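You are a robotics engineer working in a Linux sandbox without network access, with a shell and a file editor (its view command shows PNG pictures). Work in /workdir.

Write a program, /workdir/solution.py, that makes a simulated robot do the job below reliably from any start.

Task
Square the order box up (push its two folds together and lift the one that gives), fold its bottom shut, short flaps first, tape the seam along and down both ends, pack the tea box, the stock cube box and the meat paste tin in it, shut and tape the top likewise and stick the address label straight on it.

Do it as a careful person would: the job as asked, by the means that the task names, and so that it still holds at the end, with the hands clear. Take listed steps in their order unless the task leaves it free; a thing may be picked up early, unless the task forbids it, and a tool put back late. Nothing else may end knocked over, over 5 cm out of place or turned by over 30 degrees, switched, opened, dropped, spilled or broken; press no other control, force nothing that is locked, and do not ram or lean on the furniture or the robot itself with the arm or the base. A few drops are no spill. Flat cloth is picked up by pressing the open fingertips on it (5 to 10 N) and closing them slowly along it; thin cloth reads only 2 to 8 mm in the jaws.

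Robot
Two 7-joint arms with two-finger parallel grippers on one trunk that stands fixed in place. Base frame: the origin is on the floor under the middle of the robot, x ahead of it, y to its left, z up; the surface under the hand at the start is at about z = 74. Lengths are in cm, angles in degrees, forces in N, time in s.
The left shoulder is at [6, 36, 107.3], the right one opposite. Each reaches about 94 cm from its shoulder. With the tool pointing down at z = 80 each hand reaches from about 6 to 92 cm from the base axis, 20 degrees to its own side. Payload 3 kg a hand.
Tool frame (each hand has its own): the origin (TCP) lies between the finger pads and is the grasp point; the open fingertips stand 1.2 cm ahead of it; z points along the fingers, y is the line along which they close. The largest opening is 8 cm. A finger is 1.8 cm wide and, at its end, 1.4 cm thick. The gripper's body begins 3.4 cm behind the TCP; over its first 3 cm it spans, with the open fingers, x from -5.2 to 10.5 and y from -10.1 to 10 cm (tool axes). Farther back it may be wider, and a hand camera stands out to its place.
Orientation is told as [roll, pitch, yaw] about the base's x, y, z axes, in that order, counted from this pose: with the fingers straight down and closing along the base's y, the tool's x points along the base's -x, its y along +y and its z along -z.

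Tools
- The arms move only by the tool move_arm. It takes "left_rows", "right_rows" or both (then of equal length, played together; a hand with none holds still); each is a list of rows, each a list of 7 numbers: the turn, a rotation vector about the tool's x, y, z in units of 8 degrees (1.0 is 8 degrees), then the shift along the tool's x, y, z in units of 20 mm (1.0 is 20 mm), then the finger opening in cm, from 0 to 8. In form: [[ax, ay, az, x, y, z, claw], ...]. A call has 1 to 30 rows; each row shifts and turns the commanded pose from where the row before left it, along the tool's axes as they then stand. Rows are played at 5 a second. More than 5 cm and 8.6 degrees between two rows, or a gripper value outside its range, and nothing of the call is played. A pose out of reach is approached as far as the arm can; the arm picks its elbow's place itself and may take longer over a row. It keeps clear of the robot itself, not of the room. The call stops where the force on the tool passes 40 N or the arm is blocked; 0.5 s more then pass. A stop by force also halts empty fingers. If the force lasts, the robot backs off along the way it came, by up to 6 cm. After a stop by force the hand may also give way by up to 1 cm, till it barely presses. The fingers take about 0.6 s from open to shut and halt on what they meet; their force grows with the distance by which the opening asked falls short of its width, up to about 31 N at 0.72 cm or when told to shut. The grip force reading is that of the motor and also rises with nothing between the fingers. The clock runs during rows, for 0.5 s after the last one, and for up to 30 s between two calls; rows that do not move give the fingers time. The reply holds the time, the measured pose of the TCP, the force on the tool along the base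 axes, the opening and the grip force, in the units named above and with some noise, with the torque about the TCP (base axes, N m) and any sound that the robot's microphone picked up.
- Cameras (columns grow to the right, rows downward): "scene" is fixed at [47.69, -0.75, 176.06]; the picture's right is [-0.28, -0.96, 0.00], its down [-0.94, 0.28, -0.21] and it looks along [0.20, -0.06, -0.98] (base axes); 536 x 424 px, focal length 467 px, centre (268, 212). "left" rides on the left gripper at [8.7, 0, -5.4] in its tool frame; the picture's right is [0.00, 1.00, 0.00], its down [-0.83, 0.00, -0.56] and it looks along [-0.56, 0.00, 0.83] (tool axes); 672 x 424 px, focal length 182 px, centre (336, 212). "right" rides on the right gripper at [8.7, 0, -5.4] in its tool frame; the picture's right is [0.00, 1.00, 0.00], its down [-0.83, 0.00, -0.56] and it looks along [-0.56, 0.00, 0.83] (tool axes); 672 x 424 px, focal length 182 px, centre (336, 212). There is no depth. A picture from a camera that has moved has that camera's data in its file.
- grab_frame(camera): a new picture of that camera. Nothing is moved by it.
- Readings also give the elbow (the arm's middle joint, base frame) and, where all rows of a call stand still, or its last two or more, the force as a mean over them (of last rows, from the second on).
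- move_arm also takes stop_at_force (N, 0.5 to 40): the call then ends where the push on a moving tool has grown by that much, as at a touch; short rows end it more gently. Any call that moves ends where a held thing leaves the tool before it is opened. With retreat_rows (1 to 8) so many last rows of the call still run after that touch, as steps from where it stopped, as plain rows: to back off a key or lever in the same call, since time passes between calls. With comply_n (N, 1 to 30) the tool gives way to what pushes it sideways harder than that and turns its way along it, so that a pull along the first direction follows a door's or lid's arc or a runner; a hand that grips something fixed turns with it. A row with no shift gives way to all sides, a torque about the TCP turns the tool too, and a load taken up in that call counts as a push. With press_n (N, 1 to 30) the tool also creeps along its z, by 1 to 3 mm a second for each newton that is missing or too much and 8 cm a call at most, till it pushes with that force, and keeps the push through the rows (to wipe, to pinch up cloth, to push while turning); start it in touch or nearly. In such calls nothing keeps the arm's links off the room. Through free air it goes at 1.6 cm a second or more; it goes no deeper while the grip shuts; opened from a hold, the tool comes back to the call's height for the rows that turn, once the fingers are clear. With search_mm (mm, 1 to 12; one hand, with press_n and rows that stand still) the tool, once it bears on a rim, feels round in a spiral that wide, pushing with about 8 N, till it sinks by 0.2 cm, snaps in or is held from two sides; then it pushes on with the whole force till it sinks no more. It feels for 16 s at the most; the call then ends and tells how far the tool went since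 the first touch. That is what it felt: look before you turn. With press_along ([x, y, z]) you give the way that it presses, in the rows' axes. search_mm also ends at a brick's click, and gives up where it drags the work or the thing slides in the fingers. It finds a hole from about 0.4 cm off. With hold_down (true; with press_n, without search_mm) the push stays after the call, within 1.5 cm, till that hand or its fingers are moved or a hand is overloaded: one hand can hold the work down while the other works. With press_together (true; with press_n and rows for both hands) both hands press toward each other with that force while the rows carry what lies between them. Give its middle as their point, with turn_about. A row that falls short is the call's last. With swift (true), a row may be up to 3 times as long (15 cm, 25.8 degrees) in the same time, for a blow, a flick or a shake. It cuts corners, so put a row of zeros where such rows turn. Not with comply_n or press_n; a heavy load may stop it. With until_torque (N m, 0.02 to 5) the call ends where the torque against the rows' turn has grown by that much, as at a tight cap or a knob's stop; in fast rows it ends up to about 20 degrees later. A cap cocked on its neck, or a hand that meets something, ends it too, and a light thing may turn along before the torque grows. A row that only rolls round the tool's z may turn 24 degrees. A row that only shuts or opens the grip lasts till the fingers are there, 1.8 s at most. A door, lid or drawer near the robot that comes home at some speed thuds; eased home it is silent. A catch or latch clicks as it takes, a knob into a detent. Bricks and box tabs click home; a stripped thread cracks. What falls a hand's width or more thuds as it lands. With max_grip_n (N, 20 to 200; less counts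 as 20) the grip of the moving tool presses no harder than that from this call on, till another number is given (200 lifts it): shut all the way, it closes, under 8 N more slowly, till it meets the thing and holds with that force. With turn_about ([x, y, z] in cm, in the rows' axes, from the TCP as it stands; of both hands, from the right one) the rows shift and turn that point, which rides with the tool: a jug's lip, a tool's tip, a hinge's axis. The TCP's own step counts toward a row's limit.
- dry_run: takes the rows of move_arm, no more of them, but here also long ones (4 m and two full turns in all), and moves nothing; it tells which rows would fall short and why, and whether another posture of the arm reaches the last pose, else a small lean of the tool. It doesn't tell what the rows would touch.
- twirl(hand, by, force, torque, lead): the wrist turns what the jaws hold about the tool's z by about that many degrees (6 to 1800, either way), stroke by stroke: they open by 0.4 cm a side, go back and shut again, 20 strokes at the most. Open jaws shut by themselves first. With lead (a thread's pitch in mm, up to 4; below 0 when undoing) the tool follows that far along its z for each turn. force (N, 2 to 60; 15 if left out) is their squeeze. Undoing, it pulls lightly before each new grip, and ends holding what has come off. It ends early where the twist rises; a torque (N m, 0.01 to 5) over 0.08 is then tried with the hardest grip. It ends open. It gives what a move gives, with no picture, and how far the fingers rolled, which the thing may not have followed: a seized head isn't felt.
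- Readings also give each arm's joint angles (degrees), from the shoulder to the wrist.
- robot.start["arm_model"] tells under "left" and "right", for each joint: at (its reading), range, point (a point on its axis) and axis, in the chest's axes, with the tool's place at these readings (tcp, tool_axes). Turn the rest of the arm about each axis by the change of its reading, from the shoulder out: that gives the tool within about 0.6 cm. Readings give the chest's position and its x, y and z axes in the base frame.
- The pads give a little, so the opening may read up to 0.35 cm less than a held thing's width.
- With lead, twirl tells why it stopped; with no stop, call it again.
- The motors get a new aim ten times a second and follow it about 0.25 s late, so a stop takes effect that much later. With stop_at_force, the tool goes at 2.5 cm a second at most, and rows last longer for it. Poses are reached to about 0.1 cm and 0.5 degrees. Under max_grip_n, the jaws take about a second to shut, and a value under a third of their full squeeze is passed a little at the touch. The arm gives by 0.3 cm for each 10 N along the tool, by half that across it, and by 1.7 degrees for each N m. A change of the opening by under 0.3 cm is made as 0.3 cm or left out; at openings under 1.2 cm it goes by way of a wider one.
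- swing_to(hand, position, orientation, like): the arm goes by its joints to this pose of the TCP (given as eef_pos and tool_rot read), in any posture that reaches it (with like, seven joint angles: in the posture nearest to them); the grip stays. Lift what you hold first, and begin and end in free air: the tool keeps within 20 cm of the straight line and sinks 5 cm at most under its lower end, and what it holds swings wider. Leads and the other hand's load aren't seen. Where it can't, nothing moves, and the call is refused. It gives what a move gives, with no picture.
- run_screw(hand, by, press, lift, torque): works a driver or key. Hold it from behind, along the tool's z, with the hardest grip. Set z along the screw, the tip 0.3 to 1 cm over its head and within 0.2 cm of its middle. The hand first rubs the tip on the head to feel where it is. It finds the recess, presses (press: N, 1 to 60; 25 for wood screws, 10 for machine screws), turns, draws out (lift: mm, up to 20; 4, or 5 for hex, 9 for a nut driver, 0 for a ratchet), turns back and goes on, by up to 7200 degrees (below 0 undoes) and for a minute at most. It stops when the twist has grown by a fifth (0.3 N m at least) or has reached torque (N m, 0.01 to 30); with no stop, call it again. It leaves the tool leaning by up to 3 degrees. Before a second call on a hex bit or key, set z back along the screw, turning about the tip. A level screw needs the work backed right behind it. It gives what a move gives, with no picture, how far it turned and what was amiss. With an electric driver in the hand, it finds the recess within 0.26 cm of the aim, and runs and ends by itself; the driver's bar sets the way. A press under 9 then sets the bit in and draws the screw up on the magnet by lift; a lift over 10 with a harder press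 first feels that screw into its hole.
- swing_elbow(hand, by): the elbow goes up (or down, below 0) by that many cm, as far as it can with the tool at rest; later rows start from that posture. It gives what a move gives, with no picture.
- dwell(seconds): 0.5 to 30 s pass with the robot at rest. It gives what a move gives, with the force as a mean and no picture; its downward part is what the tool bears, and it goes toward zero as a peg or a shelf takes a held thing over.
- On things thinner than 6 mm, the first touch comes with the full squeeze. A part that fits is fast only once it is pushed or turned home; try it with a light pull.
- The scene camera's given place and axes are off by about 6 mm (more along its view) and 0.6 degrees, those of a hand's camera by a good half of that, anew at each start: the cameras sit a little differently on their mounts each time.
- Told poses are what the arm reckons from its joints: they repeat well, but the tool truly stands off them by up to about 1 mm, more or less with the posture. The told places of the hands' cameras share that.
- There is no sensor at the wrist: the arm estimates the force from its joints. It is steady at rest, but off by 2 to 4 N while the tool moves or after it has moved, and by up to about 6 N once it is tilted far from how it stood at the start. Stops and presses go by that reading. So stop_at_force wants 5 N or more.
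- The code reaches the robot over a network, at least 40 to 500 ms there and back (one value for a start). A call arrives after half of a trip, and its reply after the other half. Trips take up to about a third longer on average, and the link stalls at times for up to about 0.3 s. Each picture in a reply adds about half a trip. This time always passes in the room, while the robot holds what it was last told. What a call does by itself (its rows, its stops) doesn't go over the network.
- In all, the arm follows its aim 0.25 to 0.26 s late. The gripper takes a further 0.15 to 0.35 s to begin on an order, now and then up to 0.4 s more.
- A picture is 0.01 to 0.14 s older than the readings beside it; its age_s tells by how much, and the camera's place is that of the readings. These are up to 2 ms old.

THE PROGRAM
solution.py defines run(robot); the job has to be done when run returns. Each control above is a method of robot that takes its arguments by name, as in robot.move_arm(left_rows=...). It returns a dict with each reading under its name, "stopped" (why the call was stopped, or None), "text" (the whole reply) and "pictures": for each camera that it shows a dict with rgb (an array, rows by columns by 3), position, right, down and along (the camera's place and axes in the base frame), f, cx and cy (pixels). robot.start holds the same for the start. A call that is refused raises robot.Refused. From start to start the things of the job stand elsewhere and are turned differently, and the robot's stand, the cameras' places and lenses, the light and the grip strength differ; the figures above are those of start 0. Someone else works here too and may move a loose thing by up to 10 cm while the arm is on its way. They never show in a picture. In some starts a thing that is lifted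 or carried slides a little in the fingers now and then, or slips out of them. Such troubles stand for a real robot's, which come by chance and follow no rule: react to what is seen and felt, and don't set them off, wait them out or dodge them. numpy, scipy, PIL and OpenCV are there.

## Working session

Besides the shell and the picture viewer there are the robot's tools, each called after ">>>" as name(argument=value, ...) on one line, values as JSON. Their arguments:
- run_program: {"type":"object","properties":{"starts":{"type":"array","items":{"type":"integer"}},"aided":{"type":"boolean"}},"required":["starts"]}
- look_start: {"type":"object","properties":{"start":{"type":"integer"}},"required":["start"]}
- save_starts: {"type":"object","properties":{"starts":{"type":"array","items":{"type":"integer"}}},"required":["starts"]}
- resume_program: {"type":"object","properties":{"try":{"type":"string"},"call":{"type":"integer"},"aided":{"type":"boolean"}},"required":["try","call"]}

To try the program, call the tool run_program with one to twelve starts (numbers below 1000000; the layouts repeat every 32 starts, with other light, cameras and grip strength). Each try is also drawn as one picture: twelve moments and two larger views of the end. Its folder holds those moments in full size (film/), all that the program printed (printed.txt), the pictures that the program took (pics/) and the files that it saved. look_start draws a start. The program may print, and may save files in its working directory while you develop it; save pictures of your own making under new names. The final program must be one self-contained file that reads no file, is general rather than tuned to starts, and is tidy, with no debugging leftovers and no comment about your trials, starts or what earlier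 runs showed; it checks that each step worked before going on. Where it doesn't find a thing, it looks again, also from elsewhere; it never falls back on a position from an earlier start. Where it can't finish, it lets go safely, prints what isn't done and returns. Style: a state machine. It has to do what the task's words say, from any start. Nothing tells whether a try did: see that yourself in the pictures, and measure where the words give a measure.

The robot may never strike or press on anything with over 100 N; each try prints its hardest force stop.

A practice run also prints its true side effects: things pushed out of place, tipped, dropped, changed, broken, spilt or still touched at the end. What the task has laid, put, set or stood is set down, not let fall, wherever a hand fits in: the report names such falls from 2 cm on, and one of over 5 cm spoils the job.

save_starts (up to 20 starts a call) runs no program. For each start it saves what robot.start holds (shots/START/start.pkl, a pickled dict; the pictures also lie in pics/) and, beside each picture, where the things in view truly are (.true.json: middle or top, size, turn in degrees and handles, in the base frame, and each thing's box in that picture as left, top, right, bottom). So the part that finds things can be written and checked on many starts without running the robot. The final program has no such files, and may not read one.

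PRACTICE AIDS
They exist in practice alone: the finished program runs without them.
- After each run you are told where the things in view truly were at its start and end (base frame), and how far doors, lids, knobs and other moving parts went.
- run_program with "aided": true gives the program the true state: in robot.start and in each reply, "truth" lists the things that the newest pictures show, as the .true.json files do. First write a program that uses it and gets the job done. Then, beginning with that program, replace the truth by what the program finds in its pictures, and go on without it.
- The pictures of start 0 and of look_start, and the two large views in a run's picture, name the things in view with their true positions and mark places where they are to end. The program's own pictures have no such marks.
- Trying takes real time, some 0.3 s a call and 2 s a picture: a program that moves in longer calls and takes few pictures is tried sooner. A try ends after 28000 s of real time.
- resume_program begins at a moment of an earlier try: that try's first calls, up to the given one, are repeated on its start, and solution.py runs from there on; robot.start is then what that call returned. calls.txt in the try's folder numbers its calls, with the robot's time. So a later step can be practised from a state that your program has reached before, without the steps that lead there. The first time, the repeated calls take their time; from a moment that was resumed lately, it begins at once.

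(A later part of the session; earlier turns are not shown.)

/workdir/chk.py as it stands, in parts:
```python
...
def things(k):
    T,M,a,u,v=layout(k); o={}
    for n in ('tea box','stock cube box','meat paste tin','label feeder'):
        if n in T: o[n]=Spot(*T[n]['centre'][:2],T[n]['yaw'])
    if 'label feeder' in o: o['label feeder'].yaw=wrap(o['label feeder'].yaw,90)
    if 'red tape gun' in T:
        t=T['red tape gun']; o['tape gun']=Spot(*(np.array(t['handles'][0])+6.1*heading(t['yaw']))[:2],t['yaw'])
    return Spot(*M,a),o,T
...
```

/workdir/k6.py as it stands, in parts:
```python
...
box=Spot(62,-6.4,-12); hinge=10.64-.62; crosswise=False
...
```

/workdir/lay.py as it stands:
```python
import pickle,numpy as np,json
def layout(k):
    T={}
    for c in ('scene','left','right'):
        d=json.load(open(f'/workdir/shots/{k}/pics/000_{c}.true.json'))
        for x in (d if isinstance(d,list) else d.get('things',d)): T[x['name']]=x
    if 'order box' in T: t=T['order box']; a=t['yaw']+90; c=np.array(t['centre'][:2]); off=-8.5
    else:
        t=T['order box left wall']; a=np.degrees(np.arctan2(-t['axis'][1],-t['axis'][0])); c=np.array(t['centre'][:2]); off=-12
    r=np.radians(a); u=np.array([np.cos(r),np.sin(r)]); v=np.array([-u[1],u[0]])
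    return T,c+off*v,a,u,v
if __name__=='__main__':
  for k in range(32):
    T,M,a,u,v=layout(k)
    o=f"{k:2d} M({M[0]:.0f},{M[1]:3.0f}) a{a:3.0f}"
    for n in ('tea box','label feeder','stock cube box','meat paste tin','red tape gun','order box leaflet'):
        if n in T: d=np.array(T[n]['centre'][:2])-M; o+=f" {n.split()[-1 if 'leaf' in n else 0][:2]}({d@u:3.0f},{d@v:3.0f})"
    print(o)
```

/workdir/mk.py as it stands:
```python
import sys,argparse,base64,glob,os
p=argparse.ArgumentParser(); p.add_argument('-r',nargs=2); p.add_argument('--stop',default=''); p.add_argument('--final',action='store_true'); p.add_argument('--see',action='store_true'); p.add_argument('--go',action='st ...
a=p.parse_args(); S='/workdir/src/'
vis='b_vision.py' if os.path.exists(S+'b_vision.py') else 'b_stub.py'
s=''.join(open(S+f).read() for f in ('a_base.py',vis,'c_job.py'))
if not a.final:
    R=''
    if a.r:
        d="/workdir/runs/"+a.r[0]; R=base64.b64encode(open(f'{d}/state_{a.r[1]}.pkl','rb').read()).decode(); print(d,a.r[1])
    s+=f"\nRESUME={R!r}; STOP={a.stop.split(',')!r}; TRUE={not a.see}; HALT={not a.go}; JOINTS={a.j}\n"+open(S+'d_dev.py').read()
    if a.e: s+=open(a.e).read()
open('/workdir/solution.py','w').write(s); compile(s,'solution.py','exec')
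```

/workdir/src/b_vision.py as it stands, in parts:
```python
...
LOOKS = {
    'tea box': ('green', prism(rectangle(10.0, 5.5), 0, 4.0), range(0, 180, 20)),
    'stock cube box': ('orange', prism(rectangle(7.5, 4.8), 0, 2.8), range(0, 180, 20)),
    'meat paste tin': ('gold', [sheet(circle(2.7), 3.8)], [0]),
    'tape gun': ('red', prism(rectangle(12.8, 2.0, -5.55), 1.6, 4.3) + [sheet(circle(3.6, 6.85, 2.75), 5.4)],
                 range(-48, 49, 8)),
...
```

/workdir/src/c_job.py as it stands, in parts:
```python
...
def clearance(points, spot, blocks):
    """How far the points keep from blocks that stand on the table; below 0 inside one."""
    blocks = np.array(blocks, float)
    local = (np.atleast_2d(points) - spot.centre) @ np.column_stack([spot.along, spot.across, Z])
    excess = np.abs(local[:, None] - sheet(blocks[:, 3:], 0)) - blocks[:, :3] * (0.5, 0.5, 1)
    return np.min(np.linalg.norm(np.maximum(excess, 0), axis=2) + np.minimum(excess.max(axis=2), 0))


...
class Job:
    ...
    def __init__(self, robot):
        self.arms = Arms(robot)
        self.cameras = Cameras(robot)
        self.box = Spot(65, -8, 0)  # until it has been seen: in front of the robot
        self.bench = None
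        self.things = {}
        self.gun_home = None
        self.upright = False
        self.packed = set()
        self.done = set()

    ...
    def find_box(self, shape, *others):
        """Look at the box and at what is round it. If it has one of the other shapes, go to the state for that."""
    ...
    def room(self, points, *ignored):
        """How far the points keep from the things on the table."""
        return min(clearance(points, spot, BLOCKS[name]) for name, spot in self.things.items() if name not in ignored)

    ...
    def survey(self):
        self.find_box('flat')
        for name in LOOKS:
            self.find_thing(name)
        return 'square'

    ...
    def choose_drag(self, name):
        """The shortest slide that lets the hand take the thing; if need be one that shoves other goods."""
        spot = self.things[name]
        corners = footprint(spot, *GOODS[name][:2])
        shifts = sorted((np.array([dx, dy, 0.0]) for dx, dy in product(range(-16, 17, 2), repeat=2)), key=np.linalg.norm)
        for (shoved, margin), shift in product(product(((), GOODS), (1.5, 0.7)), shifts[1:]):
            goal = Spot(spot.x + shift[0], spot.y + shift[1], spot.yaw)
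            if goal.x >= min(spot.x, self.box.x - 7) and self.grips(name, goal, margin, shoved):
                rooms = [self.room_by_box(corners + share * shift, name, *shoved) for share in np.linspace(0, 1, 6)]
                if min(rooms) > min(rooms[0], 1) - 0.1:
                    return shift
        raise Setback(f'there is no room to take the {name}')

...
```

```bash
            goal = shifted(goal, 0.4 * unit(box.along + np.sign(stowage.place[1]) * box.across))
            arms.go(hand, shifted(arms.aim[hand], 0.6 * Z), shifted(goal, (short + 0.6) * Z), step=0.5)
        arms.grip(hand, GOODS[name][1] + 0.9 + stowage.lean / 12)
        arms.go(hand, shifted(goal, 4 * Z), shifted(entry, -14 * Z), entry, step=1.5)
        if not see_thing(self.cameras.look(hand), name, 2 * BOARD, near=box, sure=0.3):
            print(f'the {name} is not seen in the box')

    # ---- labelling

    def label_spot(self):
        return self.box.moved(0, 4.3)

    def label(self):
        """Pinch the end that stands out of the feeder and lay the label down, far end first."""
        arms = self.arms
        self.find_box('shut')

        def pose(spot, along, up, pitch, ahead):
            """The point that far ahead of the TCP goes to the place given."""
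            return placing((0, 0, ahead), spot.point(along, 0, up),
                           axes(spot.along * cosd(pitch) - Z * sind(pitch), spot.across))

        label = self.seek('label', lambda views: see_label(views, self.things['label feeder'].moved(-3), FEEDER_HEIGHT))
        arms.travel([{'left': pose(label, -3.8, 13, 50, 9)}], claw=5)
        label = see_label(self.cameras.look('left'), label, FEEDER_HEIGHT)
        check(label, 'the label is not where it was')
        check(arms.go('left', pose(label, -3.8, 7.8, 50, 5), pose(label, -3.8, 7.8, 50, 1.2), step=0.5, stop_at_force=8),
              'the hand met something at the feeder')
        arms.go('left', pose(label, -3.7, 9.0, 50, 1.2), pose(label, -1.9, 7.65, 50, 3.3), step=0.4, claw=2.5)
        arms.grip('left', 0, max_grip_n=200)
        check(arms.go('left', pose(label, -1.9, 11, 50, 3.3), step=0.4)
              and arms.go('left', pose(label, -6, self.deck + 11, 50, 3.3), step=1), 'the label slipped from the jaws')

        flap = self.label_spot()
        arms.travel([{'left': pose(flap, 6.6, self.deck + 4, 45, 10.9)}], step=3)
        arms.go('left', pose(flap, 6.6, self.deck + 2, 45, 10.9), pose(flap, 6.6, self.deck + 0.8, 45, 10.9),
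                pose(flap, 2.2, self.deck + 1.6, 50, 7.1), pose(flap, -1.6, self.deck + 0.15, 60, 3.3), step=0.4)
        arms.grip('left', 2.5)
        arms.go('left', pose(flap, -1.6, self.deck + 0.15, 60, 7.5), step=0.4)
        arms.go('left', pose(flap, -1.6, self.deck + 8, 60, 7.5))
        return 'smooth_label'

    def find_label_on_box(self):
        self.find_box('shut')
        label = see_label(self.cameras.look(*SIDE), self.label_spot(), self.deck)
        check(label, 'the label is not on the box', back_to='label')
        return label

    def smooth_label(self):
        """Rub the label on from its middle outward, by spreading the fingertips on it."""
        arms, label = self.arms, self.find_label_on_box()
        for across in (0.9, -0.9, 2.7, -2.7):
            touch = placing((0, 0, 1.2), label.point(0, across, self.deck), pointing_down(label.yaw - 90))
            arms.travel([{'left': shifted(touch, 1.5 * Z)}])
            arms.grip('left', 0.3)
            unloaded = arms.force('left')
            arms.go('left', shifted(touch, -0.3 * Z), step=0.4)
            arms.bear_down('left', 12, unloaded)
            arms.grip('left', 8)
            arms.go('left', shifted(touch, 1.5 * Z))
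        if abs(self.find_label_on_box().yaw - self.box.yaw) < 10:
            self.done.add('stick the label on')
        return None


def run(robot):
    Job(robot).run()
EOF
python - <<'EOF'
import re
p='/workdir/src/a_base.py'; s=open(p).read()
s=s.replace("from dataclasses import","from collections import Counter\nfrom dataclasses import"); open(p,'w').write(s)
p='/workdir/src/b_vision.py'; s=open(p).read()
a=s.index('def see_box'); b=s.index('def see_label')
s=s[:a]+'''def see_box(views, shapes, yaw, deck):
    """Which of the shapes the box has and where it is, or None. The first shape has the benefit of the doubt."""
    models = {'flat': (partial(lying_tube, 2), ()), 'lying': (lying_tube, (63,)),
              **{shape: (partial(standing_box, deck), (90, *angles)) for shape, angles in FLAP_ANGLES.items()}}
    spots = grid(np.arange(48, 87, 2), np.arange(-40, 21, 2), yaw + np.arange(-25, 26, 10))
    fits = {shape: locate(views, 'card', models[shape][0], spots, models[shape][1], tries=2) for shape in shapes}
    shape = max(fits, key=lambda shape: fits[shape][1].mean() + 0.08 * (shape == shapes[0]))
    spot, support = fits[shape]
    return (shape, replace(spot, yaw=wrap(spot.yaw + 35, 180) - 35)) if support.mean() > 0.55 else None


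def see_thing(views, name, height=0.0, near=None, sure=0.68):
    """Where the thing is, or None."""
    colour, faces, yaws = LOOKS[name]
    spots = around(near, 12, 0) if near else grid(np.arange(42, 97, 1.5), np.arange(-76, 53, 1.5), [0])
    spot, support = locate(views, colour, lambda: faces, np.vstack([spots * (1, 1, 0) + (0, 0, yaw) for yaw in yaws]),
                           height=height)
    return spot if support.max() > sure else None


'''+s[b:]
open(p,'w').write(s)
p='/workdir/src/d_dev.py'; s=open(p).read()
a=s.index('# truth checks'); b=s.index('class DevJob')
s=s[:a]+'''# truth checks
SPY=None; SUP=[]
def _err(v,t,per=360):
    d=v.centre-t.centre; return r1([d@t.along,d@t.across,wrap(v.yaw-t.yaw,per)])
_locate=locate
def locate(*a,**k):
    o=_locate(*a,**k); SUP.append(r1(o[1],2)); return o
def _sup():
    o=''.join(SUP); SUP.clear(); return o
def _tag(views,t):
    for s in SPY.shots[-len(views):]: s['tag']=s['tag'] or t
    pickle.dump(SPY.shots,open('shots.pkl','wb'))
_see_box,_see_thing,_see_label,_see_tape=see_box,see_thing,see_label,see_tape
THINGS=[]
def see_box(views,shapes,yaw,deck):
    if THINGS: log('   things',' '.join(THINGS)); THINGS.clear()
    o=_see_box(views,shapes,yaw,deck); _tag(views,f'box:{shapes[0]}:{int(deck<15)}'); e=''
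    try: e='err'+_err(o[1],true_box(SPY.truth,o[0],o[1]),180)+' '+SPY.state()
    except Exception: pass
    log(f'   BOX p{SPY.npic-len(views)}',shapes[0],'->',o and (o[0]+r1(astuple(o[1]))),_sup(),e); return o
def see_thing(views,name,height=0.0,near=None,sure=0.68):
    o=_see_thing(views,name,height,near,sure); e=''
    try: e='err'+_err(o,true_thing(SPY.truth,name),1 if 'tin' in name else 180)
    except Exception: pass
    if near and sure==0.68: THINGS.append(f"{name.split()[0]}{_sup()}{e if o else '-'}"+(f' MOVED {o.distance(near):.1f}' if o and o.distance(near)>1.5 else '')); return o
    _tag(views,'thing:'+name)
    t=SPY.truth.get({'tape gun':'red tape gun'}.get(name,name))
    log(f'   THING p{SPY.npic-len(views)}',name,o and r1(astuple(o)),_sup(),e,t and (t['centre'],t['yaw'],t['tilt'])); return o
def see_label(views,near,height):
    o=_see_label(views,near,height); e=''; _tag(views,'label')
    try: e='err'+_err(o,true_thing(SPY.truth,'label'),180)
    except Exception: pass
    t=SPY.truth.get('address label')
    log(f'   LABEL p{SPY.npic-len(views)}',o and r1(astuple(o)),_sup(),e,t and (t['centre'],t['yaw'],t['tilt'])); return o
def see_tape(views,box,deck):
    o=_see_tape(views,box,deck); _tag(views,'tape'); log(f'   TAPE p{SPY.npic-len(views)}',o); return o or TRUE
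def in_hand(job,hand,name,tag):
    spy=job.arms.robot
    if not spy.truth or not TRUE: return
    job.cameras.look(hand); _tag([0],'held:'+tag); t=spy.truth.get(name); p,R=job.arms.pose(hand)
    if t: log(f'   HELD p{spy.npic-1}',tag,r1((np.array(t['centre'])-p)@R),[r1((np.array(h)-p)@R) for h in t.get('handles',[])],t['yaw'],t['tilt'])
'''+s[b:]
s=s.replace("not in('arms','eyes')","not in('arms','cameras')").replace("e={k:v for k,v in s.eyes.__dict__.items() if k!='robot' and k!='arms'}","e=dict(errors=s.cameras.errors)")
s=s.replace("    if TRUE: job.eyes.__class__=TrueEyes\n","    globals()['SPY']=spy\n").replace("job.eyes.__dict__","job.cameras.__dict__")
s=s.replace("def plain(x):","""    def hold_edge(s):
        in_hand(s,'right','red tape gun','gun mid'); super().hold_edge()
    def run_tape(s):
        in_hand(s,'right','red tape gun','gun lifted'); super().run_tape(); in_hand(s,'right','red tape gun','gun done')
    def stow(s,name,entry,goal):
        in_hand(s,STOWAGE[name].hand,name,name); super().stow(name,entry,goal)
    def calibrate(s):
        o=super().calibrate(); pickle.dump(s.cameras.errors,open('errors.pkl','wb')); log('   CAL',[r1(e,2) for e in s.cameras.errors.values()]); return o
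def plain(x):""")
open(p,'w').write(s)
EOF
cat > chk.py <<'EOF'
import time
for f in ('a_base','b_vision','c_job'): exec(open(f'src/{f}.py').read())
from lay import layout
def things(k):
    T,M,a,u,v=layout(k); o={}
    for n in ('tea box','stock cube box','meat paste tin','label feeder'):
        if n in T: o[n]=Spot(*T[n]['centre'][:2],T[n]['yaw'])
    if 'label feeder' in o: o['label feeder'].yaw=wrap(o['label feeder'].yaw,90)
    if 'red tape gun' in T:
        t=T['red tape gun']; o['tape gun']=Spot(*(np.array(t['handles'][0])+6.1*heading(t['yaw']))[:2],t['yaw'])
    return Spot(*M,a),o,T
R=lambda s:np.round(astuple(s)).astype(int).tolist()
if __name__=='__main__':
  for k in range(32):
    b,th,T=things(k); j=Job.__new__(Job); j.things=th; j.upright=False; t0=time.time()
    rest=j.choose_rest(b); j.box=rest.moved(0,-6.5); j.bench=j.choose_bench()
    P=j.tube_clamp(j.box).but(height=10.7).poses(2,5)
    cr=j.room(hand_outline('left',(b.point(0,22.5,1.5),axes(-Z,b.across)),4),*GOODS) if 'label feeder' in th else 9
    o=f"{k} {R(b)} sh{rest.distance(b):.0f} t{rest.yaw-b.yaw:.0f} cr{cr:.1f} reach{min(spare_reach(h,P[h]) for h in SIDE):.0f} room{min(j.room(hand_outline(h,P[h],4.5)) for h in SIDE):.1f} bench{R(j.bench)[:2]} {j.room(j.bench.centre):.0f}"
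    j.upright=True; j.box=j.packing_spot()
    for n in STOWAGE:
        if n not in th: o+=' ?'; continue
        if j.grips(n,th[n]): o+=' ok'
        else:
            try: o+=f" {n[:4]}{j.choose_drag(n)[:2].astype(int).tolist()}"
            except Setback: o+=f" {n[:4]}NONE{R(th[n])}"
        if len(th)>1: del th[n]
    print(o,f'{time.time()-t0:.0f}s')
EOF
python chk.py
```

```text
0 [66, -11, -7] sh0 t0 cr3.8 reach14 room1.7 bench[62, -9] 21 ok ok ok 0s
1 [73, -5, -3] sh0 t0 cr2.2 reach10 room1.6 bench[62, -4] 22 ok ok tea [4, -4] 0s
2 [68, -4, 12] sh0 t-4 cr1.3 reach10 room3.0 bench[62, -6] 22 ok ok ok 0s
3 [60, -14, 6] sh6 t0 cr8.6 reach18 room2.0 bench[62, -12] 23 ok ok ok 0s
4 [62, -17, 13] sh2 t-4 cr2.1 reach11 room2.1 bench[62, -13] 22 ok ok ok 0s
5 [72, -5, 9] sh2 t-4 cr-1.6 reach9 room-0.4 bench[62, -7] 22 stoc[-4, 2] ok ok 0s
6 [63, 1, -4] sh0 t4 cr3.4 reach21 room3.0 bench[62, 1] 21 ok ok ok 0sTraceback (most recent call last):
  File "/workdir/chk.py", line 16, in <module>
    rest=j.choose_rest(b); j.box=rest.moved(0,-6.5); j.bench=j.choose_bench()
                                                             ~~~~~~~~~~~~~~^^
  File "<string>", line 300, in choose_bench
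  File "<string>", line 296, in merit
  File "<string>", line 205, in room
ValueError: min() iterable argument is empty
```

```bash
cd /workdir; python - <<'EOF'
p='/workdir/src/c_job.py'; s=open(p).read()
s=s.replace("        return min(clearance(points, spot, BLOCKS[name]) for name, spot in self.things.items() if name not in ignored)","        return min((clearance(points, spot, BLOCKS[name]) for name, spot in self.things.items() if name not in ignored),\n                   default=np.inf)")
open(p,'w').write(s)
EOF
python chk.py
```

```text
0 [66, -11, -7] sh0 t0 cr3.8 reach14 room1.7 bench[62, -9] 21 ok ok ok 0s
1 [73, -5, -3] sh0 t0 cr2.2 reach10 room1.6 bench[62, -4] 22 ok ok tea [4, -4] 0s
2 [68, -4, 12] sh0 t-4 cr1.3 reach10 room3.0 bench[62, -6] 22 ok ok ok 0s
3 [60, -14, 6] sh6 t0 cr8.6 reach18 room2.0 bench[62, -12] 23 ok ok ok 0s
4 [62, -17, 13] sh2 t-4 cr2.1 reach11 room2.1 bench[62, -13] 22 ok ok ok 0s
5 [72, -5, 9] sh2 t-4 cr-1.6 reach9 room-0.4 bench[62, -7] 22 stoc[-4, 2] ok ok 0s
6 [63, 1, -4] sh0 t4 cr3.4 reach21 room3.0 bench[62, 1] 21 ok ok ok 0s
7 [71, -17, 7] sh0 t-8 cr9.0 reach9 room2.7 bench[62, -13] 20 ok ok ok 0s
8 [74, -19, 0] sh6 t0 cr-1.5 reach8 room0.8 bench[62, -16] 22 stoc[-4, 0] ok ok 0s
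9 [69, -2, 3] sh2 t-8 cr1.8 reach14 room1.3 bench[62, -3] 22 stoc[-4, 4] ok ok 0s
10 [64, -9, 0] sh0 t-8 cr-1.5 reach16 room1.3 bench[62, -8] 25 stoc[0, 6] ok tea [-2, -4] 0s
11 [63, -12, -1] sh2 t-4 cr1.9 reach17 room1.8 bench[62, -8] 25 ok ok ok 0s
12 [57, -21, 5] sh0 t0 cr3.5 reach15 room2.7 bench[62, -13] 21 ok ok tea NONE[55, 10, -171] 1s
13 [68, 1, 0] sh0 t8 cr-1.5 reach10 room1.3 bench[62, -3] 21 ok ok ok 0s
14 [66, 5, -2] sh0 t0 cr0.3 reach19 room2.6 bench[62, 1] 21 stoc[-2, 0] ok tea [-4, -2] 0s
15 [74, -4, 0] sh2 t0 cr-1.5 reach11 room1.6 bench[62, -8] 22 stoc[-6, 2] ok tea [-10, -6] 0s
16 [73, -22, 15] sh6 t-16 cr5.6 reach9 room1.4 bench[62, -8] 18 stoc[8, -4] ok ok 0s
17 [61, -22, -4] sh2 t0 cr5.8 reach15 room3.5 bench[62, -13] 21 ok ok ok 0s
18 [68, -11, 5] sh0 t0 cr12.4 reach10 room2.8 bench[62, -8] 22 ok ok ok 0s
19 [74, -9, 0] sh0 t0 cr-1.5 reach9 room1.2 bench[62, -8] 23 ok ok ok 0s
20 [68, -20, 10] sh0 t-8 cr7.1 reach9 room1.8 bench[62, -11] 19 ok ok ok 0s
21 [68, -4, 0] sh0 t0 cr-1.5 reach15 room2.0 bench[62, -6] 21 ok ok ok 0s
22 [66, -9, 6] sh0 t0 cr0.4 reach12 room1.8 bench[62, -8] 26 stoc[0, 4] ok tea [0, -2] 0s
23 [67, -20, 7] sh6 t0 cr-2.4 reach9 room1.2 bench[62, -21] 23 ok ok ok 0s
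24 [62, -3, 12] sh0 t0 cr3.4 reach12 room1.8 bench[62, -4] 22 ok ok ok 0s
25 [64, -14, 0] sh4 t0 cr-1.5 reach18 room1.1 bench[62, -14] 22 stoc[0, 4] ok tea [-4, -4] 0s
26 [64, -4, 0] sh0 t0 cr-1.5 reach20 room1.8 bench[62, -4] 22 ok ok ok 0s
27 [66, -10, 18] sh0 t-12 cr7.7 reach11 room2.0 bench[62, -8] 26 ok ok ok 0s
28 [68, -12, -11] sh0 t0 cr-1.6 reach10 room1.6 bench[62, -9] 25 ok ok ok 0s
29 [72, -11, 0] sh0 t-4 cr-1.6 reach10 room0.1 bench[62, -11] 20 ok ok tea [-2, 6] 0s
30 [60, -9, -14] sh0 t0 cr0.5 reach16 room2.0 bench[62, -9] 24 ok ok ok 0s
31 [64, 2, 6] sh0 t0 cr-1.1 reach16 room2.0 bench[62, -7] 22 ok ok ok 0s
```

```bash
cd /workdir; python lay.py | cut -c1-100; python - <<'EOF'
from lay import *
for k in (8,10,12):
    T=layout(k)[0]; print(k,[(n,t['centre'],t['yaw'],t.get('size')) for n,t in T.items() if n in('order box','label feeder','tea box','address label')])
EOF
```

```text
 0 M(66,-11) a -7 te(-19, 23) la(-12, 38) st( 10,-28) me( -1,-29)
 1 M(73, -5) a -3 te( -2, 26) la( -6, 40) st( 11,-25) me(-10,-25) re( 14,-40)
 2 M(68, -4) a 12 te(  1, 31) la( 21, 27) st( -3,-31) me(-17,-23)
 3 M(60,-14) a  6 te( -1, 34) la( 27, 27) st(  8,-24) me( -8,-28) re(  2,-46)
 4 M(62,-17) a 13 te( -2, 30) la( 21, 30) st(  1,-24) me(-18,-22) re( -6,-40)
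 5 M(72, -5) a  9 te( 12, 45) la(  7, 29) st(  7,-27) me( -9,-26) re(  4,-42)
 6 M(63,  1) a -4 te(-13, 43) la(  9, 40) st(  1,-29) me( -8,-23) le( 32, -4)
 7 M(71,-17) a  7 te(  4, 26) st( -8,-24) me(-18,-17)
 8 M(74,-19) a  0 te( -9, 29) la(  9, 37) st(  8,-25) me( -8,-25)
 9 M(69, -2) a  3 te( -3, 28) la( 16, 35) st( 10,-25) me(-10,-24) re( -0,-38)
10 M(64, -9) a  0 te( -3, 31) la(  9, 37) st(  2,-28) me( -8,-27) re(  3,-41)
11 M(63,-12) a -1 te( -2, 40) la( 14, 33) st(  8,-24) me( -7,-26)
12 M(57,-21) a  5 te(  1, 31) la( 10, 43) st(  6,-26) me( -4,-25) re( 10,-44)
13 M(68,  1) a  0 te(-13, 42) la(  9, 37) st( 12,-25) me( -9,-28)
14 M(66,  5) a -2 te( -1, 29) la( 14, 31) st( 15,-26) me(  4,-27)
15 M(74, -4) a  0 te( 16, 25) la(  9, 37) st( 11,-25) me(  0,-27) re(  3,-41)
16 M(73,-22) a 15 te( -6, 38) la( 19, 34) st(-23,  1) me(-25, -8) re(-10,-34)
17 M(61,-22) a -4 te( -4, 36) la( 17, 38) st(  4,-24) me( 21,-19) re(  6,-42)
18 M(68,-11) a  5 te(  0, 28) la( 25, 36) st( 10,-25) me( -3,-23) re(  4,-44)
19 M(74, -9) a -0 te( -8, 41) la(  9, 37) st(  5,-26) me( -7,-26)
20 M(68,-20) a 10 te( -4, 34) la( 19, 35) st(-15,-25) me(-20, -8)
21 M(68, -4) a  0 te( -9, 40) la(  9, 37) st( -4,-25) me(-15,-27) re(  3,-41)
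22 M(66, -9) a  6 te( 15, 26) la(  8, 41) st( -6,-28) me( 10,-28) re( -2,-44)
23 M(67,-20) a  7 te(-11, 30) la( 12, 30) st(  2,-27) me(-12,-28) re( -5,-44)
24 M(62, -3) a 12 te( -1, 35) la( 16, 35) st( -8,-26) me(-17,-26) re( -2,-47)
25 M(64,-14) a -0 te(  3, 25) la(  9, 37) st(  9,-25) me( -9,-28) re(  3,-41)
26 M(64, -4) a -0 te( -7, 30) la(  9, 37) st(  2,-28) me( -8,-25)
27 M(66,-10) a 18 te( 14, 32) la( 28, 22) st(  6,-29) me( -9,-24)
28 M(68,-12) a-11 te(-14, 36) la(  7, 36) st(  9,-25) me( -5,-29) re( 13,-43)
29 M(72,-11) a  0 te(-13, 33) la( -1, 31) st(  2,-25) me( -6,-23) re(  6,-43)
30 M(60, -9) a-14 te(-15, 39) la( 13, 34) st( 17,-22) me( -2,-28)
31 M(64,  2) a  6 te( -8, 35) la( 11, 30) st(-11,-33) me(  9,-32) re( -2,-48)
8 [('order box', [73.5, -10.5, 74.2], -90.0, [24.0, 10.1, 0.4]), ('tea box', [64.7, 9.7, 76.0], -168.0, [10.0, 5.5, 4.0]), ('address label', [79.5, 18.0, 81.5], -90.0, [7.6, 11.4, 0.0]), ('label feeder', [82.1, 18.0, 77.7], -90.0, [12.0, 11.8, 7.5])]
10 [('order box', [63.5, -0.5, 74.2], -90.0, [24.0, 10.1, 0.4]), ('tea box', [60.4, 22.0, 76.0], -101.0, [10.0, 5.5, 4.0]), ('address label', [69.5, 28.0, 81.5], -90.0, [7.6, 11.4, 0.0]), ('label feeder', [72.1, 28.0, 77.7], -90.0, [12.0, 11.8, 7.5])]
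12 [('order box', [55.8, -12.3, 74.2], -85.0, [24.0, 10.1, 0.4]), ('tea box', [55.0, 9.8, 76.0], -171.0, [10.0, 5.5, 4.0]), ('address label', [60.6, 22.6, 81.5], -80.0, [7.6, 11.4, 0.0]), ('label feeder', [63.2, 23.1, 77.7], -80.0, [12.0, 11.8, 7.5])]
```

```bash
cd /workdir; python - <<'EOF'
p='/workdir/src/c_job.py'; s=open(p).read()
s=s.replace("""        self.bench = None
        self.things = {}""","""        self.bench = None
        self.front = None           # a thing at this x is sure to be on the table
        self.things = {}""")
s=s.replace("""        self.find_box('flat')
        for name in LOOKS:""","""        self.front = min(self.find_box('flat').x - 8, 56)
        for name in LOOKS:""")
s=s.replace("goal.x >= min(spot.x, self.box.x - 7)","goal.x >= min(spot.x, self.front)")
open(p,'w').write(s)
p='/workdir/chk.py'; s=open(p).read()
s=s.replace("j.upright=False;","j.upright=False; j.front=min(b.x-8,56);")
open(p,'w').write(s)
EOF
python chk.py | grep -E "^(12|15|16|29) "; python mk.py --go
```

```text
12 [57, -21, 5] sh0 t0 cr3.5 reach15 room2.7 bench[62, -13] 21 ok ok tea [-2, 0] 0s
15 [74, -4, 0] sh2 t0 cr-1.5 reach11 room1.6 bench[62, -8] 22 stoc[-6, 2] ok tea [-10, -6] 0s
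16 [73, -22, 15] sh6 t-16 cr5.6 reach9 room1.4 bench[62, -8] 18 stoc[8, -4] ok ok 0s
29 [72, -11, 0] sh0 t-4 cr-1.6 reach10 room0.1 bench[62, -11] 20 ok ok tea [-2, 6] 0s
```

>>> run_program(starts=[3,5,16,29], aided=true)

```text
start 3: the program ran to its end; ended at 518 s after 285 calls; force stops 3, the hardest at 40 N; side effects: none; picture: runs/064_start3/film.png
truly, at the start (base frame, cm): tea box middle [54.5, 20.3, 76.0], turned 1.0 degrees; order box inside top [54.2, -5.7, 82.8], turned -84.0 degrees; stock cube box middle [69.7, -36.7, 75.4], turned 3.0 degrees; meat paste tin middle [54.3, -42.4, 75.9], turned 104.0 degrees; address label middle [81.0, 15.6, 81.5], turned -84.0 degrees; order box back bottom flap middle [51.2, -23.1, 75.2], turned to 0.0 degrees (shut 90.0, open 0.0); order box back wall middle [60.6, -22.1, 75.2], turned to 178.0 degrees (shut 90.0, open 0.0); order box left bottom flap middle [49.3, -2.7, 74.9], turned to 0.0 degrees (shut 90.0, open 0.0); order box left wall middle [58.2, -1.7, 74.9], turned to 2.0 degrees (shut 90.0, open 0.0); order box front bottom flap middle [49.3, -6.3, 74.2], turned to 0.0 degrees (shut 90.0, open 0.0); order box back top flap middle [69.9, -21.0, 75.2], turned to 0.0 degrees (shut 90.0, open 0.0); order box left top flap middle [67.2, -0.7, 74.9], turned to 0.0 degrees (shut 90.0, open 0.0); order box front top flap middle [68.0, -4.1, 74.2], turned to 0.0 degrees (shut 90.0, open 0.0); label feeder middle [83.6, 15.9, 77.7], turned -84.0 degrees; red tape gun middle [66.1, -59.2, 76.9], turned -5.0 degrees
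truly, at the end (base frame, cm): order box middle [64.7, -19.9, 79.2], turned -167.0 degrees; tea box middle [54.5, 20.3, 76.0], turned 1.0 degrees; order box inside top [62.8, -11.4, 74.8], turned -167.0 degrees; stock cube box middle [67.2, -27.4, 75.4], turned 43.0 degrees; meat paste tin middle [54.3, -42.4, 75.9], turned 104.0 degrees; address label middle [81.0, 15.6, 81.5], turned -84.0 degrees; order box front top flap middle [64.7, -19.9, 88.6], turned to -0.4 degrees (shut 90.0, open 0.0); order box right top flap middle [50.6, -14.3, 88.2], turned to 0.0 degrees (shut 90.0, open 0.0); order box left top flap middle [74.3, -8.7, 88.2], turned to -0.0 degrees (shut 90.0, open 0.0); order box back top flap middle [60.2, -3.1, 88.6], turned to 0.2 degrees (shut 90.0, open 0.0); order box front bottom flap middle [63.7, -15.7, 74.2], turned to 90.1 degrees (shut 90.0, open 0.0); order box right wall middle [50.6, -14.3, 79.2], turned to 87.8 degrees (shut 90.0, open 0.0); order box left wall middle [74.3, -8.7, 79.2], turned to 87.8 degrees (shut 90.0, open 0.0); order box right bottom flap middle [54.7, -13.1, 74.6], turned to 89.9 degrees (shut 90.0, open 0.0); order box left bottom flap middle [70.1, -9.9, 74.6], turned to 89.9 degrees (shut 90.0, open 0.0); order box back wall middle [60.2, -3.1, 79.2], turned to 92.2 degrees (shut 90.0, open 0.0)
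truly, parts that move: order box back bottom flap turns from 90 (shut) to 0 (open) degrees: 0 at the start, -1.3 to 90.4 on the way, 90.2 at the end; order box back wall turns from 90 (shut) to 0 (open) degrees: 178 at the start, 48.1 to 178 on the way, 92.2 at the end; order box left bottom flap turns from 90 (shut) to 0 (open) degrees: 0 at the start, 0 to 158.8 on the way, 89.9 at the end; order box left wall turns from 90 (shut) to 0 (open) degrees: 2 at the start, 2 to 131.9 on the way, 87.8 at the end; order box front bottom flap turns from 90 (shut) to 0 (open) degrees: 0 at the start, -1.5 to 90.4 on the way, 90.1 at the end; order box back top flap turns from 90 (shut) to 0 (open) degrees: 0 at the start, 0 to 1 on the way, 0.2 at the end; order box left top flap turns from 90 (shut) to 0 (open) degrees: 0 at the start, 0 to 0 on the way, -0 at the end; order box front top flap turns from 90 (shut) to 0 (open) degrees: 0 at the start, -0.9 to 1.7 on the way, -0.4 at the end
pack: an arm did not reach its place
pack: an arm did not reach its place
pack: there is no room to take the stock cube box
pack: an arm did not reach its place
pack: an arm did not reach its place
Not done: pack the goods, fold the top shut, tape the top, stick the label on

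start 5: the program ran to its end; ended at 879 s after 457 calls; force stops 0; side effects: none; picture: runs/064_start5/film.png
truly, at the start (base frame, cm): order box middle [70.2, 3.5, 74.2], turned -81.0 degrees; tea box middle [76.8, 41.4, 76.0], turned 133.0 degrees; order box inside top [65.8, 2.8, 82.8], turned -81.0 degrees; stock cube box middle [82.4, -30.4, 75.4], turned 27.0 degrees; meat paste tin middle [66.6, -32.1, 75.9], turned -68.0 degrees; address label middle [71.6, 24.6, 81.5], turned -78.0 degrees; label feeder middle [74.1, 25.2, 77.7], turned -78.0 degrees; order box back bottom flap middle [63.6, -14.7, 75.2], turned to 0.0 degrees (shut 90.0, open 0.0); order box back wall middle [72.9, -13.2, 75.2], turned to 178.0 degrees (shut 90.0, open 0.0); order box back top flap middle [82.1, -11.8, 75.2], turned to 0.0 degrees (shut 90.0, open 0.0); order box left wall middle [69.6, 7.0, 74.9], turned to 2.0 degrees (shut 90.0, open 0.0); order box left bottom flap middle [60.8, 5.6, 74.9], turned to 0.0 degrees (shut 90.0, open 0.0); red tape gun middle [81.8, -46.2, 76.9], turned -2.0 degrees; order box left top flap middle [78.5, 8.4, 74.9], turned to 0.0 degrees (shut 90.0, open 0.0); order box front bottom flap middle [60.9, 2.1, 74.2], turned to 0.0 degrees (shut 90.0, open 0.0); order box front top flap middle [79.5, 5.0, 74.2], turned to 0.0 degrees (shut 90.0, open 0.0)
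truly, at the end (base frame, cm): order box middle [61.0, -16.4, 79.2], turned 168.0 degrees; address label middle [64.3, -3.5, 84.5], turned -103.0 degrees; order box front top flap middle [62.0, -12.2, 84.3], turned to 90.4 degrees (shut 90.0, open 0.0); order box right top flap middle [54.9, -6.1, 83.2], turned to 99.4 degrees (shut 90.0, open 0.0); order box back top flap middle [63.3, -3.6, 84.3], turned to 90.5 degrees (shut 90.0, open 0.0); order box right wall middle [50.7, -5.3, 79.2], turned to 88.1 degrees (shut 90.0, open 0.0); order box back wall middle [64.2, 0.6, 79.2], turned to 91.9 degrees (shut 90.0, open 0.0); order box left top flap middle [70.3, -9.7, 83.3], turned to 98.6 degrees (shut 90.0, open 0.0); label feeder middle [74.0, 25.6, 77.7], turned -81.0 degrees
truly, parts that move: order box back bottom flap turns from 90 (shut) to 0 (open) degrees: 0 at the start, 0 to 90.3 on the way, 90 at the end; order box back wall turns from 90 (shut) to 0 (open) degrees: 178 at the start, 46.7 to 178 on the way, 91.9 at the end; order box back top flap turns from 90 (shut) to 0 (open) degrees: 0 at the start, -0.3 to 90.5 on the way, 90.5 at the end; order box left wall turns from 90 (shut) to 0 (open) degrees: 2 at the start, 2 to 133.3 on the way, 88.1 at the end; order box left bottom flap turns from 90 (shut) to 0 (open) degrees: 0 at the start, 0 to 152.7 on the way, 89.7 at the end; order box left top flap turns from 90 (shut) to 0 (open) degrees: 0 at the start, -1.2 to 168.2 on the way, 98.6 at the end; order box front bottom flap turns from 90 (shut) to 0 (open) degrees: 0 at the start, 0 to 90.3 on the way, 90 at the end; order box front top flap turns from 90 (shut) to 0 (open) degrees: 0 at the start, -2 to 90.5 on the way, 90.4 at the end
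fold_long_flaps: the long flaps jammed on the short ones
The order is packed, taped and labelled.

start 16: the program ran to its end; ended at 498 s after 269 calls; force stops 0; side effects: none; picture: runs/064_start16/film.png
truly, at the start (base frame, cm): order box middle [70.5, -13.4, 74.2], turned -75.0 degrees; tea box middle [56.9, 13.1, 76.0], turned 18.0 degrees; order box inside top [66.2, -14.6, 82.8], turned -75.0 degrees; stock cube box middle [50.0, -26.9, 75.4], turned -180.0 degrees; meat paste tin middle [51.2, -36.1, 75.9], turned -25.0 degrees; address label middle [80.0, 16.4, 81.5], turned -90.0 degrees; order box back bottom flap middle [65.8, -32.3, 75.2], turned to 0.0 degrees (shut 90.0, open 0.0); order box back wall middle [74.8, -29.9, 75.2], turned to 178.0 degrees (shut 90.0, open 0.0); order box front bottom flap middle [61.4, -15.8, 74.2], turned to 0.0 degrees (shut 90.0, open 0.0); order box left bottom flap middle [60.9, -12.3, 74.9], turned to 0.0 degrees (shut 90.0, open 0.0); order box back top flap middle [83.9, -27.5, 75.2], turned to 0.0 degrees (shut 90.0, open 0.0); order box left wall middle [69.6, -10.0, 74.9], turned to 2.0 degrees (shut 90.0, open 0.0); red tape gun middle [71.7, -57.3, 76.9], turned -2.0 degrees; order box front top flap middle [79.6, -11.1, 74.2], turned to 0.0 degrees (shut 90.0, open 0.0); order box left top flap middle [78.3, -7.8, 74.9], turned to 0.0 degrees (shut 90.0, open 0.0); label feeder middle [82.6, 16.4, 77.7], turned -90.0 degrees
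truly, at the end (base frame, cm): order box middle [59.8, -16.2, 87.6], turned -12.0 degrees; tea box middle [56.9, 13.1, 76.0], turned 18.0 degrees; stock cube box middle [50.0, -26.9, 75.4], turned -180.0 degrees; meat paste tin middle [51.2, -36.1, 75.9], turned -25.0 degrees; address label middle [80.0, 16.4, 81.5], turned -90.0 degrees; order box front bottom flap middle [60.5, -12.8, 95.3], turned to 53.5 degrees (shut 90.0, open 0.0); order box back bottom flap middle [63.3, -2.7, 95.3], turned to 53.5 degrees (shut 90.0, open 0.0); order box left bottom flap middle [54.2, -6.3, 92.0], turned to 93.9 degrees (shut 90.0, open 0.0); order box left wall middle [50.0, -5.2, 87.6], turned to 87.7 degrees (shut 90.0, open 0.0); order box right bottom flap middle [69.7, -9.2, 92.0], turned to 94.4 degrees (shut 90.0, open 0.0); order box back wall middle [64.0, 0.7, 87.6], turned to 92.3 degrees (shut 90.0, open 0.0); order box right wall middle [73.9, -10.3, 87.6], turned to 87.7 degrees (shut 90.0, open 0.0); order box left top flap middle [50.0, -5.2, 78.7], turned to -0.0 degrees (shut 90.0, open 0.0); order box front top flap middle [59.8, -16.0, 78.3], turned to 1.8 degrees (shut 90.0, open 0.0); order box back top flap middle [64.0, 0.7, 78.3], turned to -0.2 degrees (shut 90.0, open 0.0); red tape gun middle [71.9, -57.4, 76.9], turned -2.0 degrees
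truly, parts that move: order box back bottom flap turns from 90 (shut) to 0 (open) degrees: 0 at the start, 0 to 90.4 on the way, 53.5 at the end; order box back wall turns from 90 (shut) to 0 (open) degrees: 178 at the start, 45.9 to 178 on the way, 92.3 at the end; order box front bottom flap turns from 90 (shut) to 0 (open) degrees: 0 at the start, 0 to 90.4 on the way, 53.5 at the end; order box left bottom flap turns from 90 (shut) to 0 (open) degrees: 0 at the start, 0 to 162.4 on the way, 93.9 at the end; order box back top flap turns from 90 (shut) to 0 (open) degrees: 0 at the start, -0.6 to 1.5 on the way, -0.2 at the end; order box left wall turns from 90 (shut) to 0 (open) degrees: 2 at the start, 2 to 134.1 on the way, 87.7 at the end; order box front top flap turns from 90 (shut) to 0 (open) degrees: 0 at the start, -0.5 to 2.3 on the way, 1.8 at the end; order box left top flap turns from 90 (shut) to 0 (open) degrees: 0 at the start, 0 to 0 on the way, -0 at the end
tape: the tape did not take on the far end
tape: the tape did not take on the far end
tape: the tape did not take on the far end
tape: the tape did not take on the far end
tape: the tape did not take on the far end
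Not done: tape the bottom, pack the goods, fold the top shut, tape the top, stick the label on

start 29: the program ran to its end; ended at 900 s after 405 calls; force stops 0; side effects: none; picture: runs/064_start29/film.png
truly, at the start (base frame, cm): order box middle [71.6, -2.2, 74.2], turned -90.0 degrees; tea box middle [58.2, 22.6, 76.0], turned 95.0 degrees; order box inside top [67.2, -2.1, 82.8], turned -90.0 degrees; stock cube box middle [73.7, -35.8, 75.4], turned -1.0 degrees; meat paste tin middle [65.4, -34.1, 75.9], turned 1.0 degrees; address label middle [68.3, 19.9, 81.5], turned -73.0 degrees; order box back bottom flap middle [62.1, -19.1, 75.2], turned to 0.0 degrees (shut 90.0, open 0.0); order box back wall middle [71.5, -19.1, 75.2], turned to 178.0 degrees (shut 90.0, open 0.0); label feeder middle [70.8, 20.6, 77.7], turned -73.0 degrees; order box back top flap middle [80.9, -19.2, 75.2], turned to 0.0 degrees (shut 90.0, open 0.0); order box front bottom flap middle [62.2, -2.1, 74.2], turned to 0.0 degrees (shut 90.0, open 0.0); order box left bottom flap middle [62.6, 1.4, 74.9], turned to 0.0 degrees (shut 90.0, open 0.0); order box left wall middle [71.6, 1.4, 74.9], turned to 2.0 degrees (shut 90.0, open 0.0); red tape gun middle [77.9, -53.4, 76.9], turned 9.0 degrees
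truly, at the end (base frame, cm): order box middle [60.8, -18.0, 79.2], turned 168.0 degrees; address label middle [63.8, -5.4, 84.5], turned -103.0 degrees; order box front top flap middle [61.7, -13.8, 84.3], turned to 90.2 degrees (shut 90.0, open 0.0); order box right top flap middle [54.7, -7.7, 83.8], turned to 91.5 degrees (shut 90.0, open 0.0); order box back top flap middle [62.9, -5.1, 84.3], turned to 90.3 degrees (shut 90.0, open 0.0); order box right wall middle [50.4, -6.9, 79.2], turned to 87.8 degrees (shut 90.0, open 0.0); order box back wall middle [63.8, -0.9, 79.2], turned to 92.2 degrees (shut 90.0, open 0.0); order box left top flap middle [70.0, -11.3, 83.6], turned to 94.6 degrees (shut 90.0, open 0.0); label feeder middle [70.6, 22.9, 77.7], turned -71.0 degrees
truly, parts that move: order box back bottom flap turns from 90 (shut) to 0 (open) degrees: 0 at the start, -1.5 to 90.4 on the way, 90 at the end; order box back wall turns from 90 (shut) to 0 (open) degrees: 178 at the start, 47.7 to 178 on the way, 92.2 at the end; order box back top flap turns from 90 (shut) to 0 (open) degrees: 0 at the start, -0.4 to 90.3 on the way, 90.3 at the end; order box front bottom flap turns from 90 (shut) to 0 (open) degrees: 0 at the start, -1.5 to 90.4 on the way, 90 at the end; order box left bottom flap turns from 90 (shut) to 0 (open) degrees: 0 at the start, 0 to 157.3 on the way, 89.7 at the end; order box left wall turns from 90 (shut) to 0 (open) degrees: 2 at the start, 2 to 132.3 on the way, 87.8 at the end; order box right bottom flap turns from 90 (shut) to 0 (open) degrees: -0 at the start, -0 to 163.3 on the way, 90 at the end; order box left top flap turns from 90 (shut) to 0 (open) degrees: 0 at the start, -0.6 to 161.1 on the way, 94.6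 at the end
The order is packed, taped and labelled.
```

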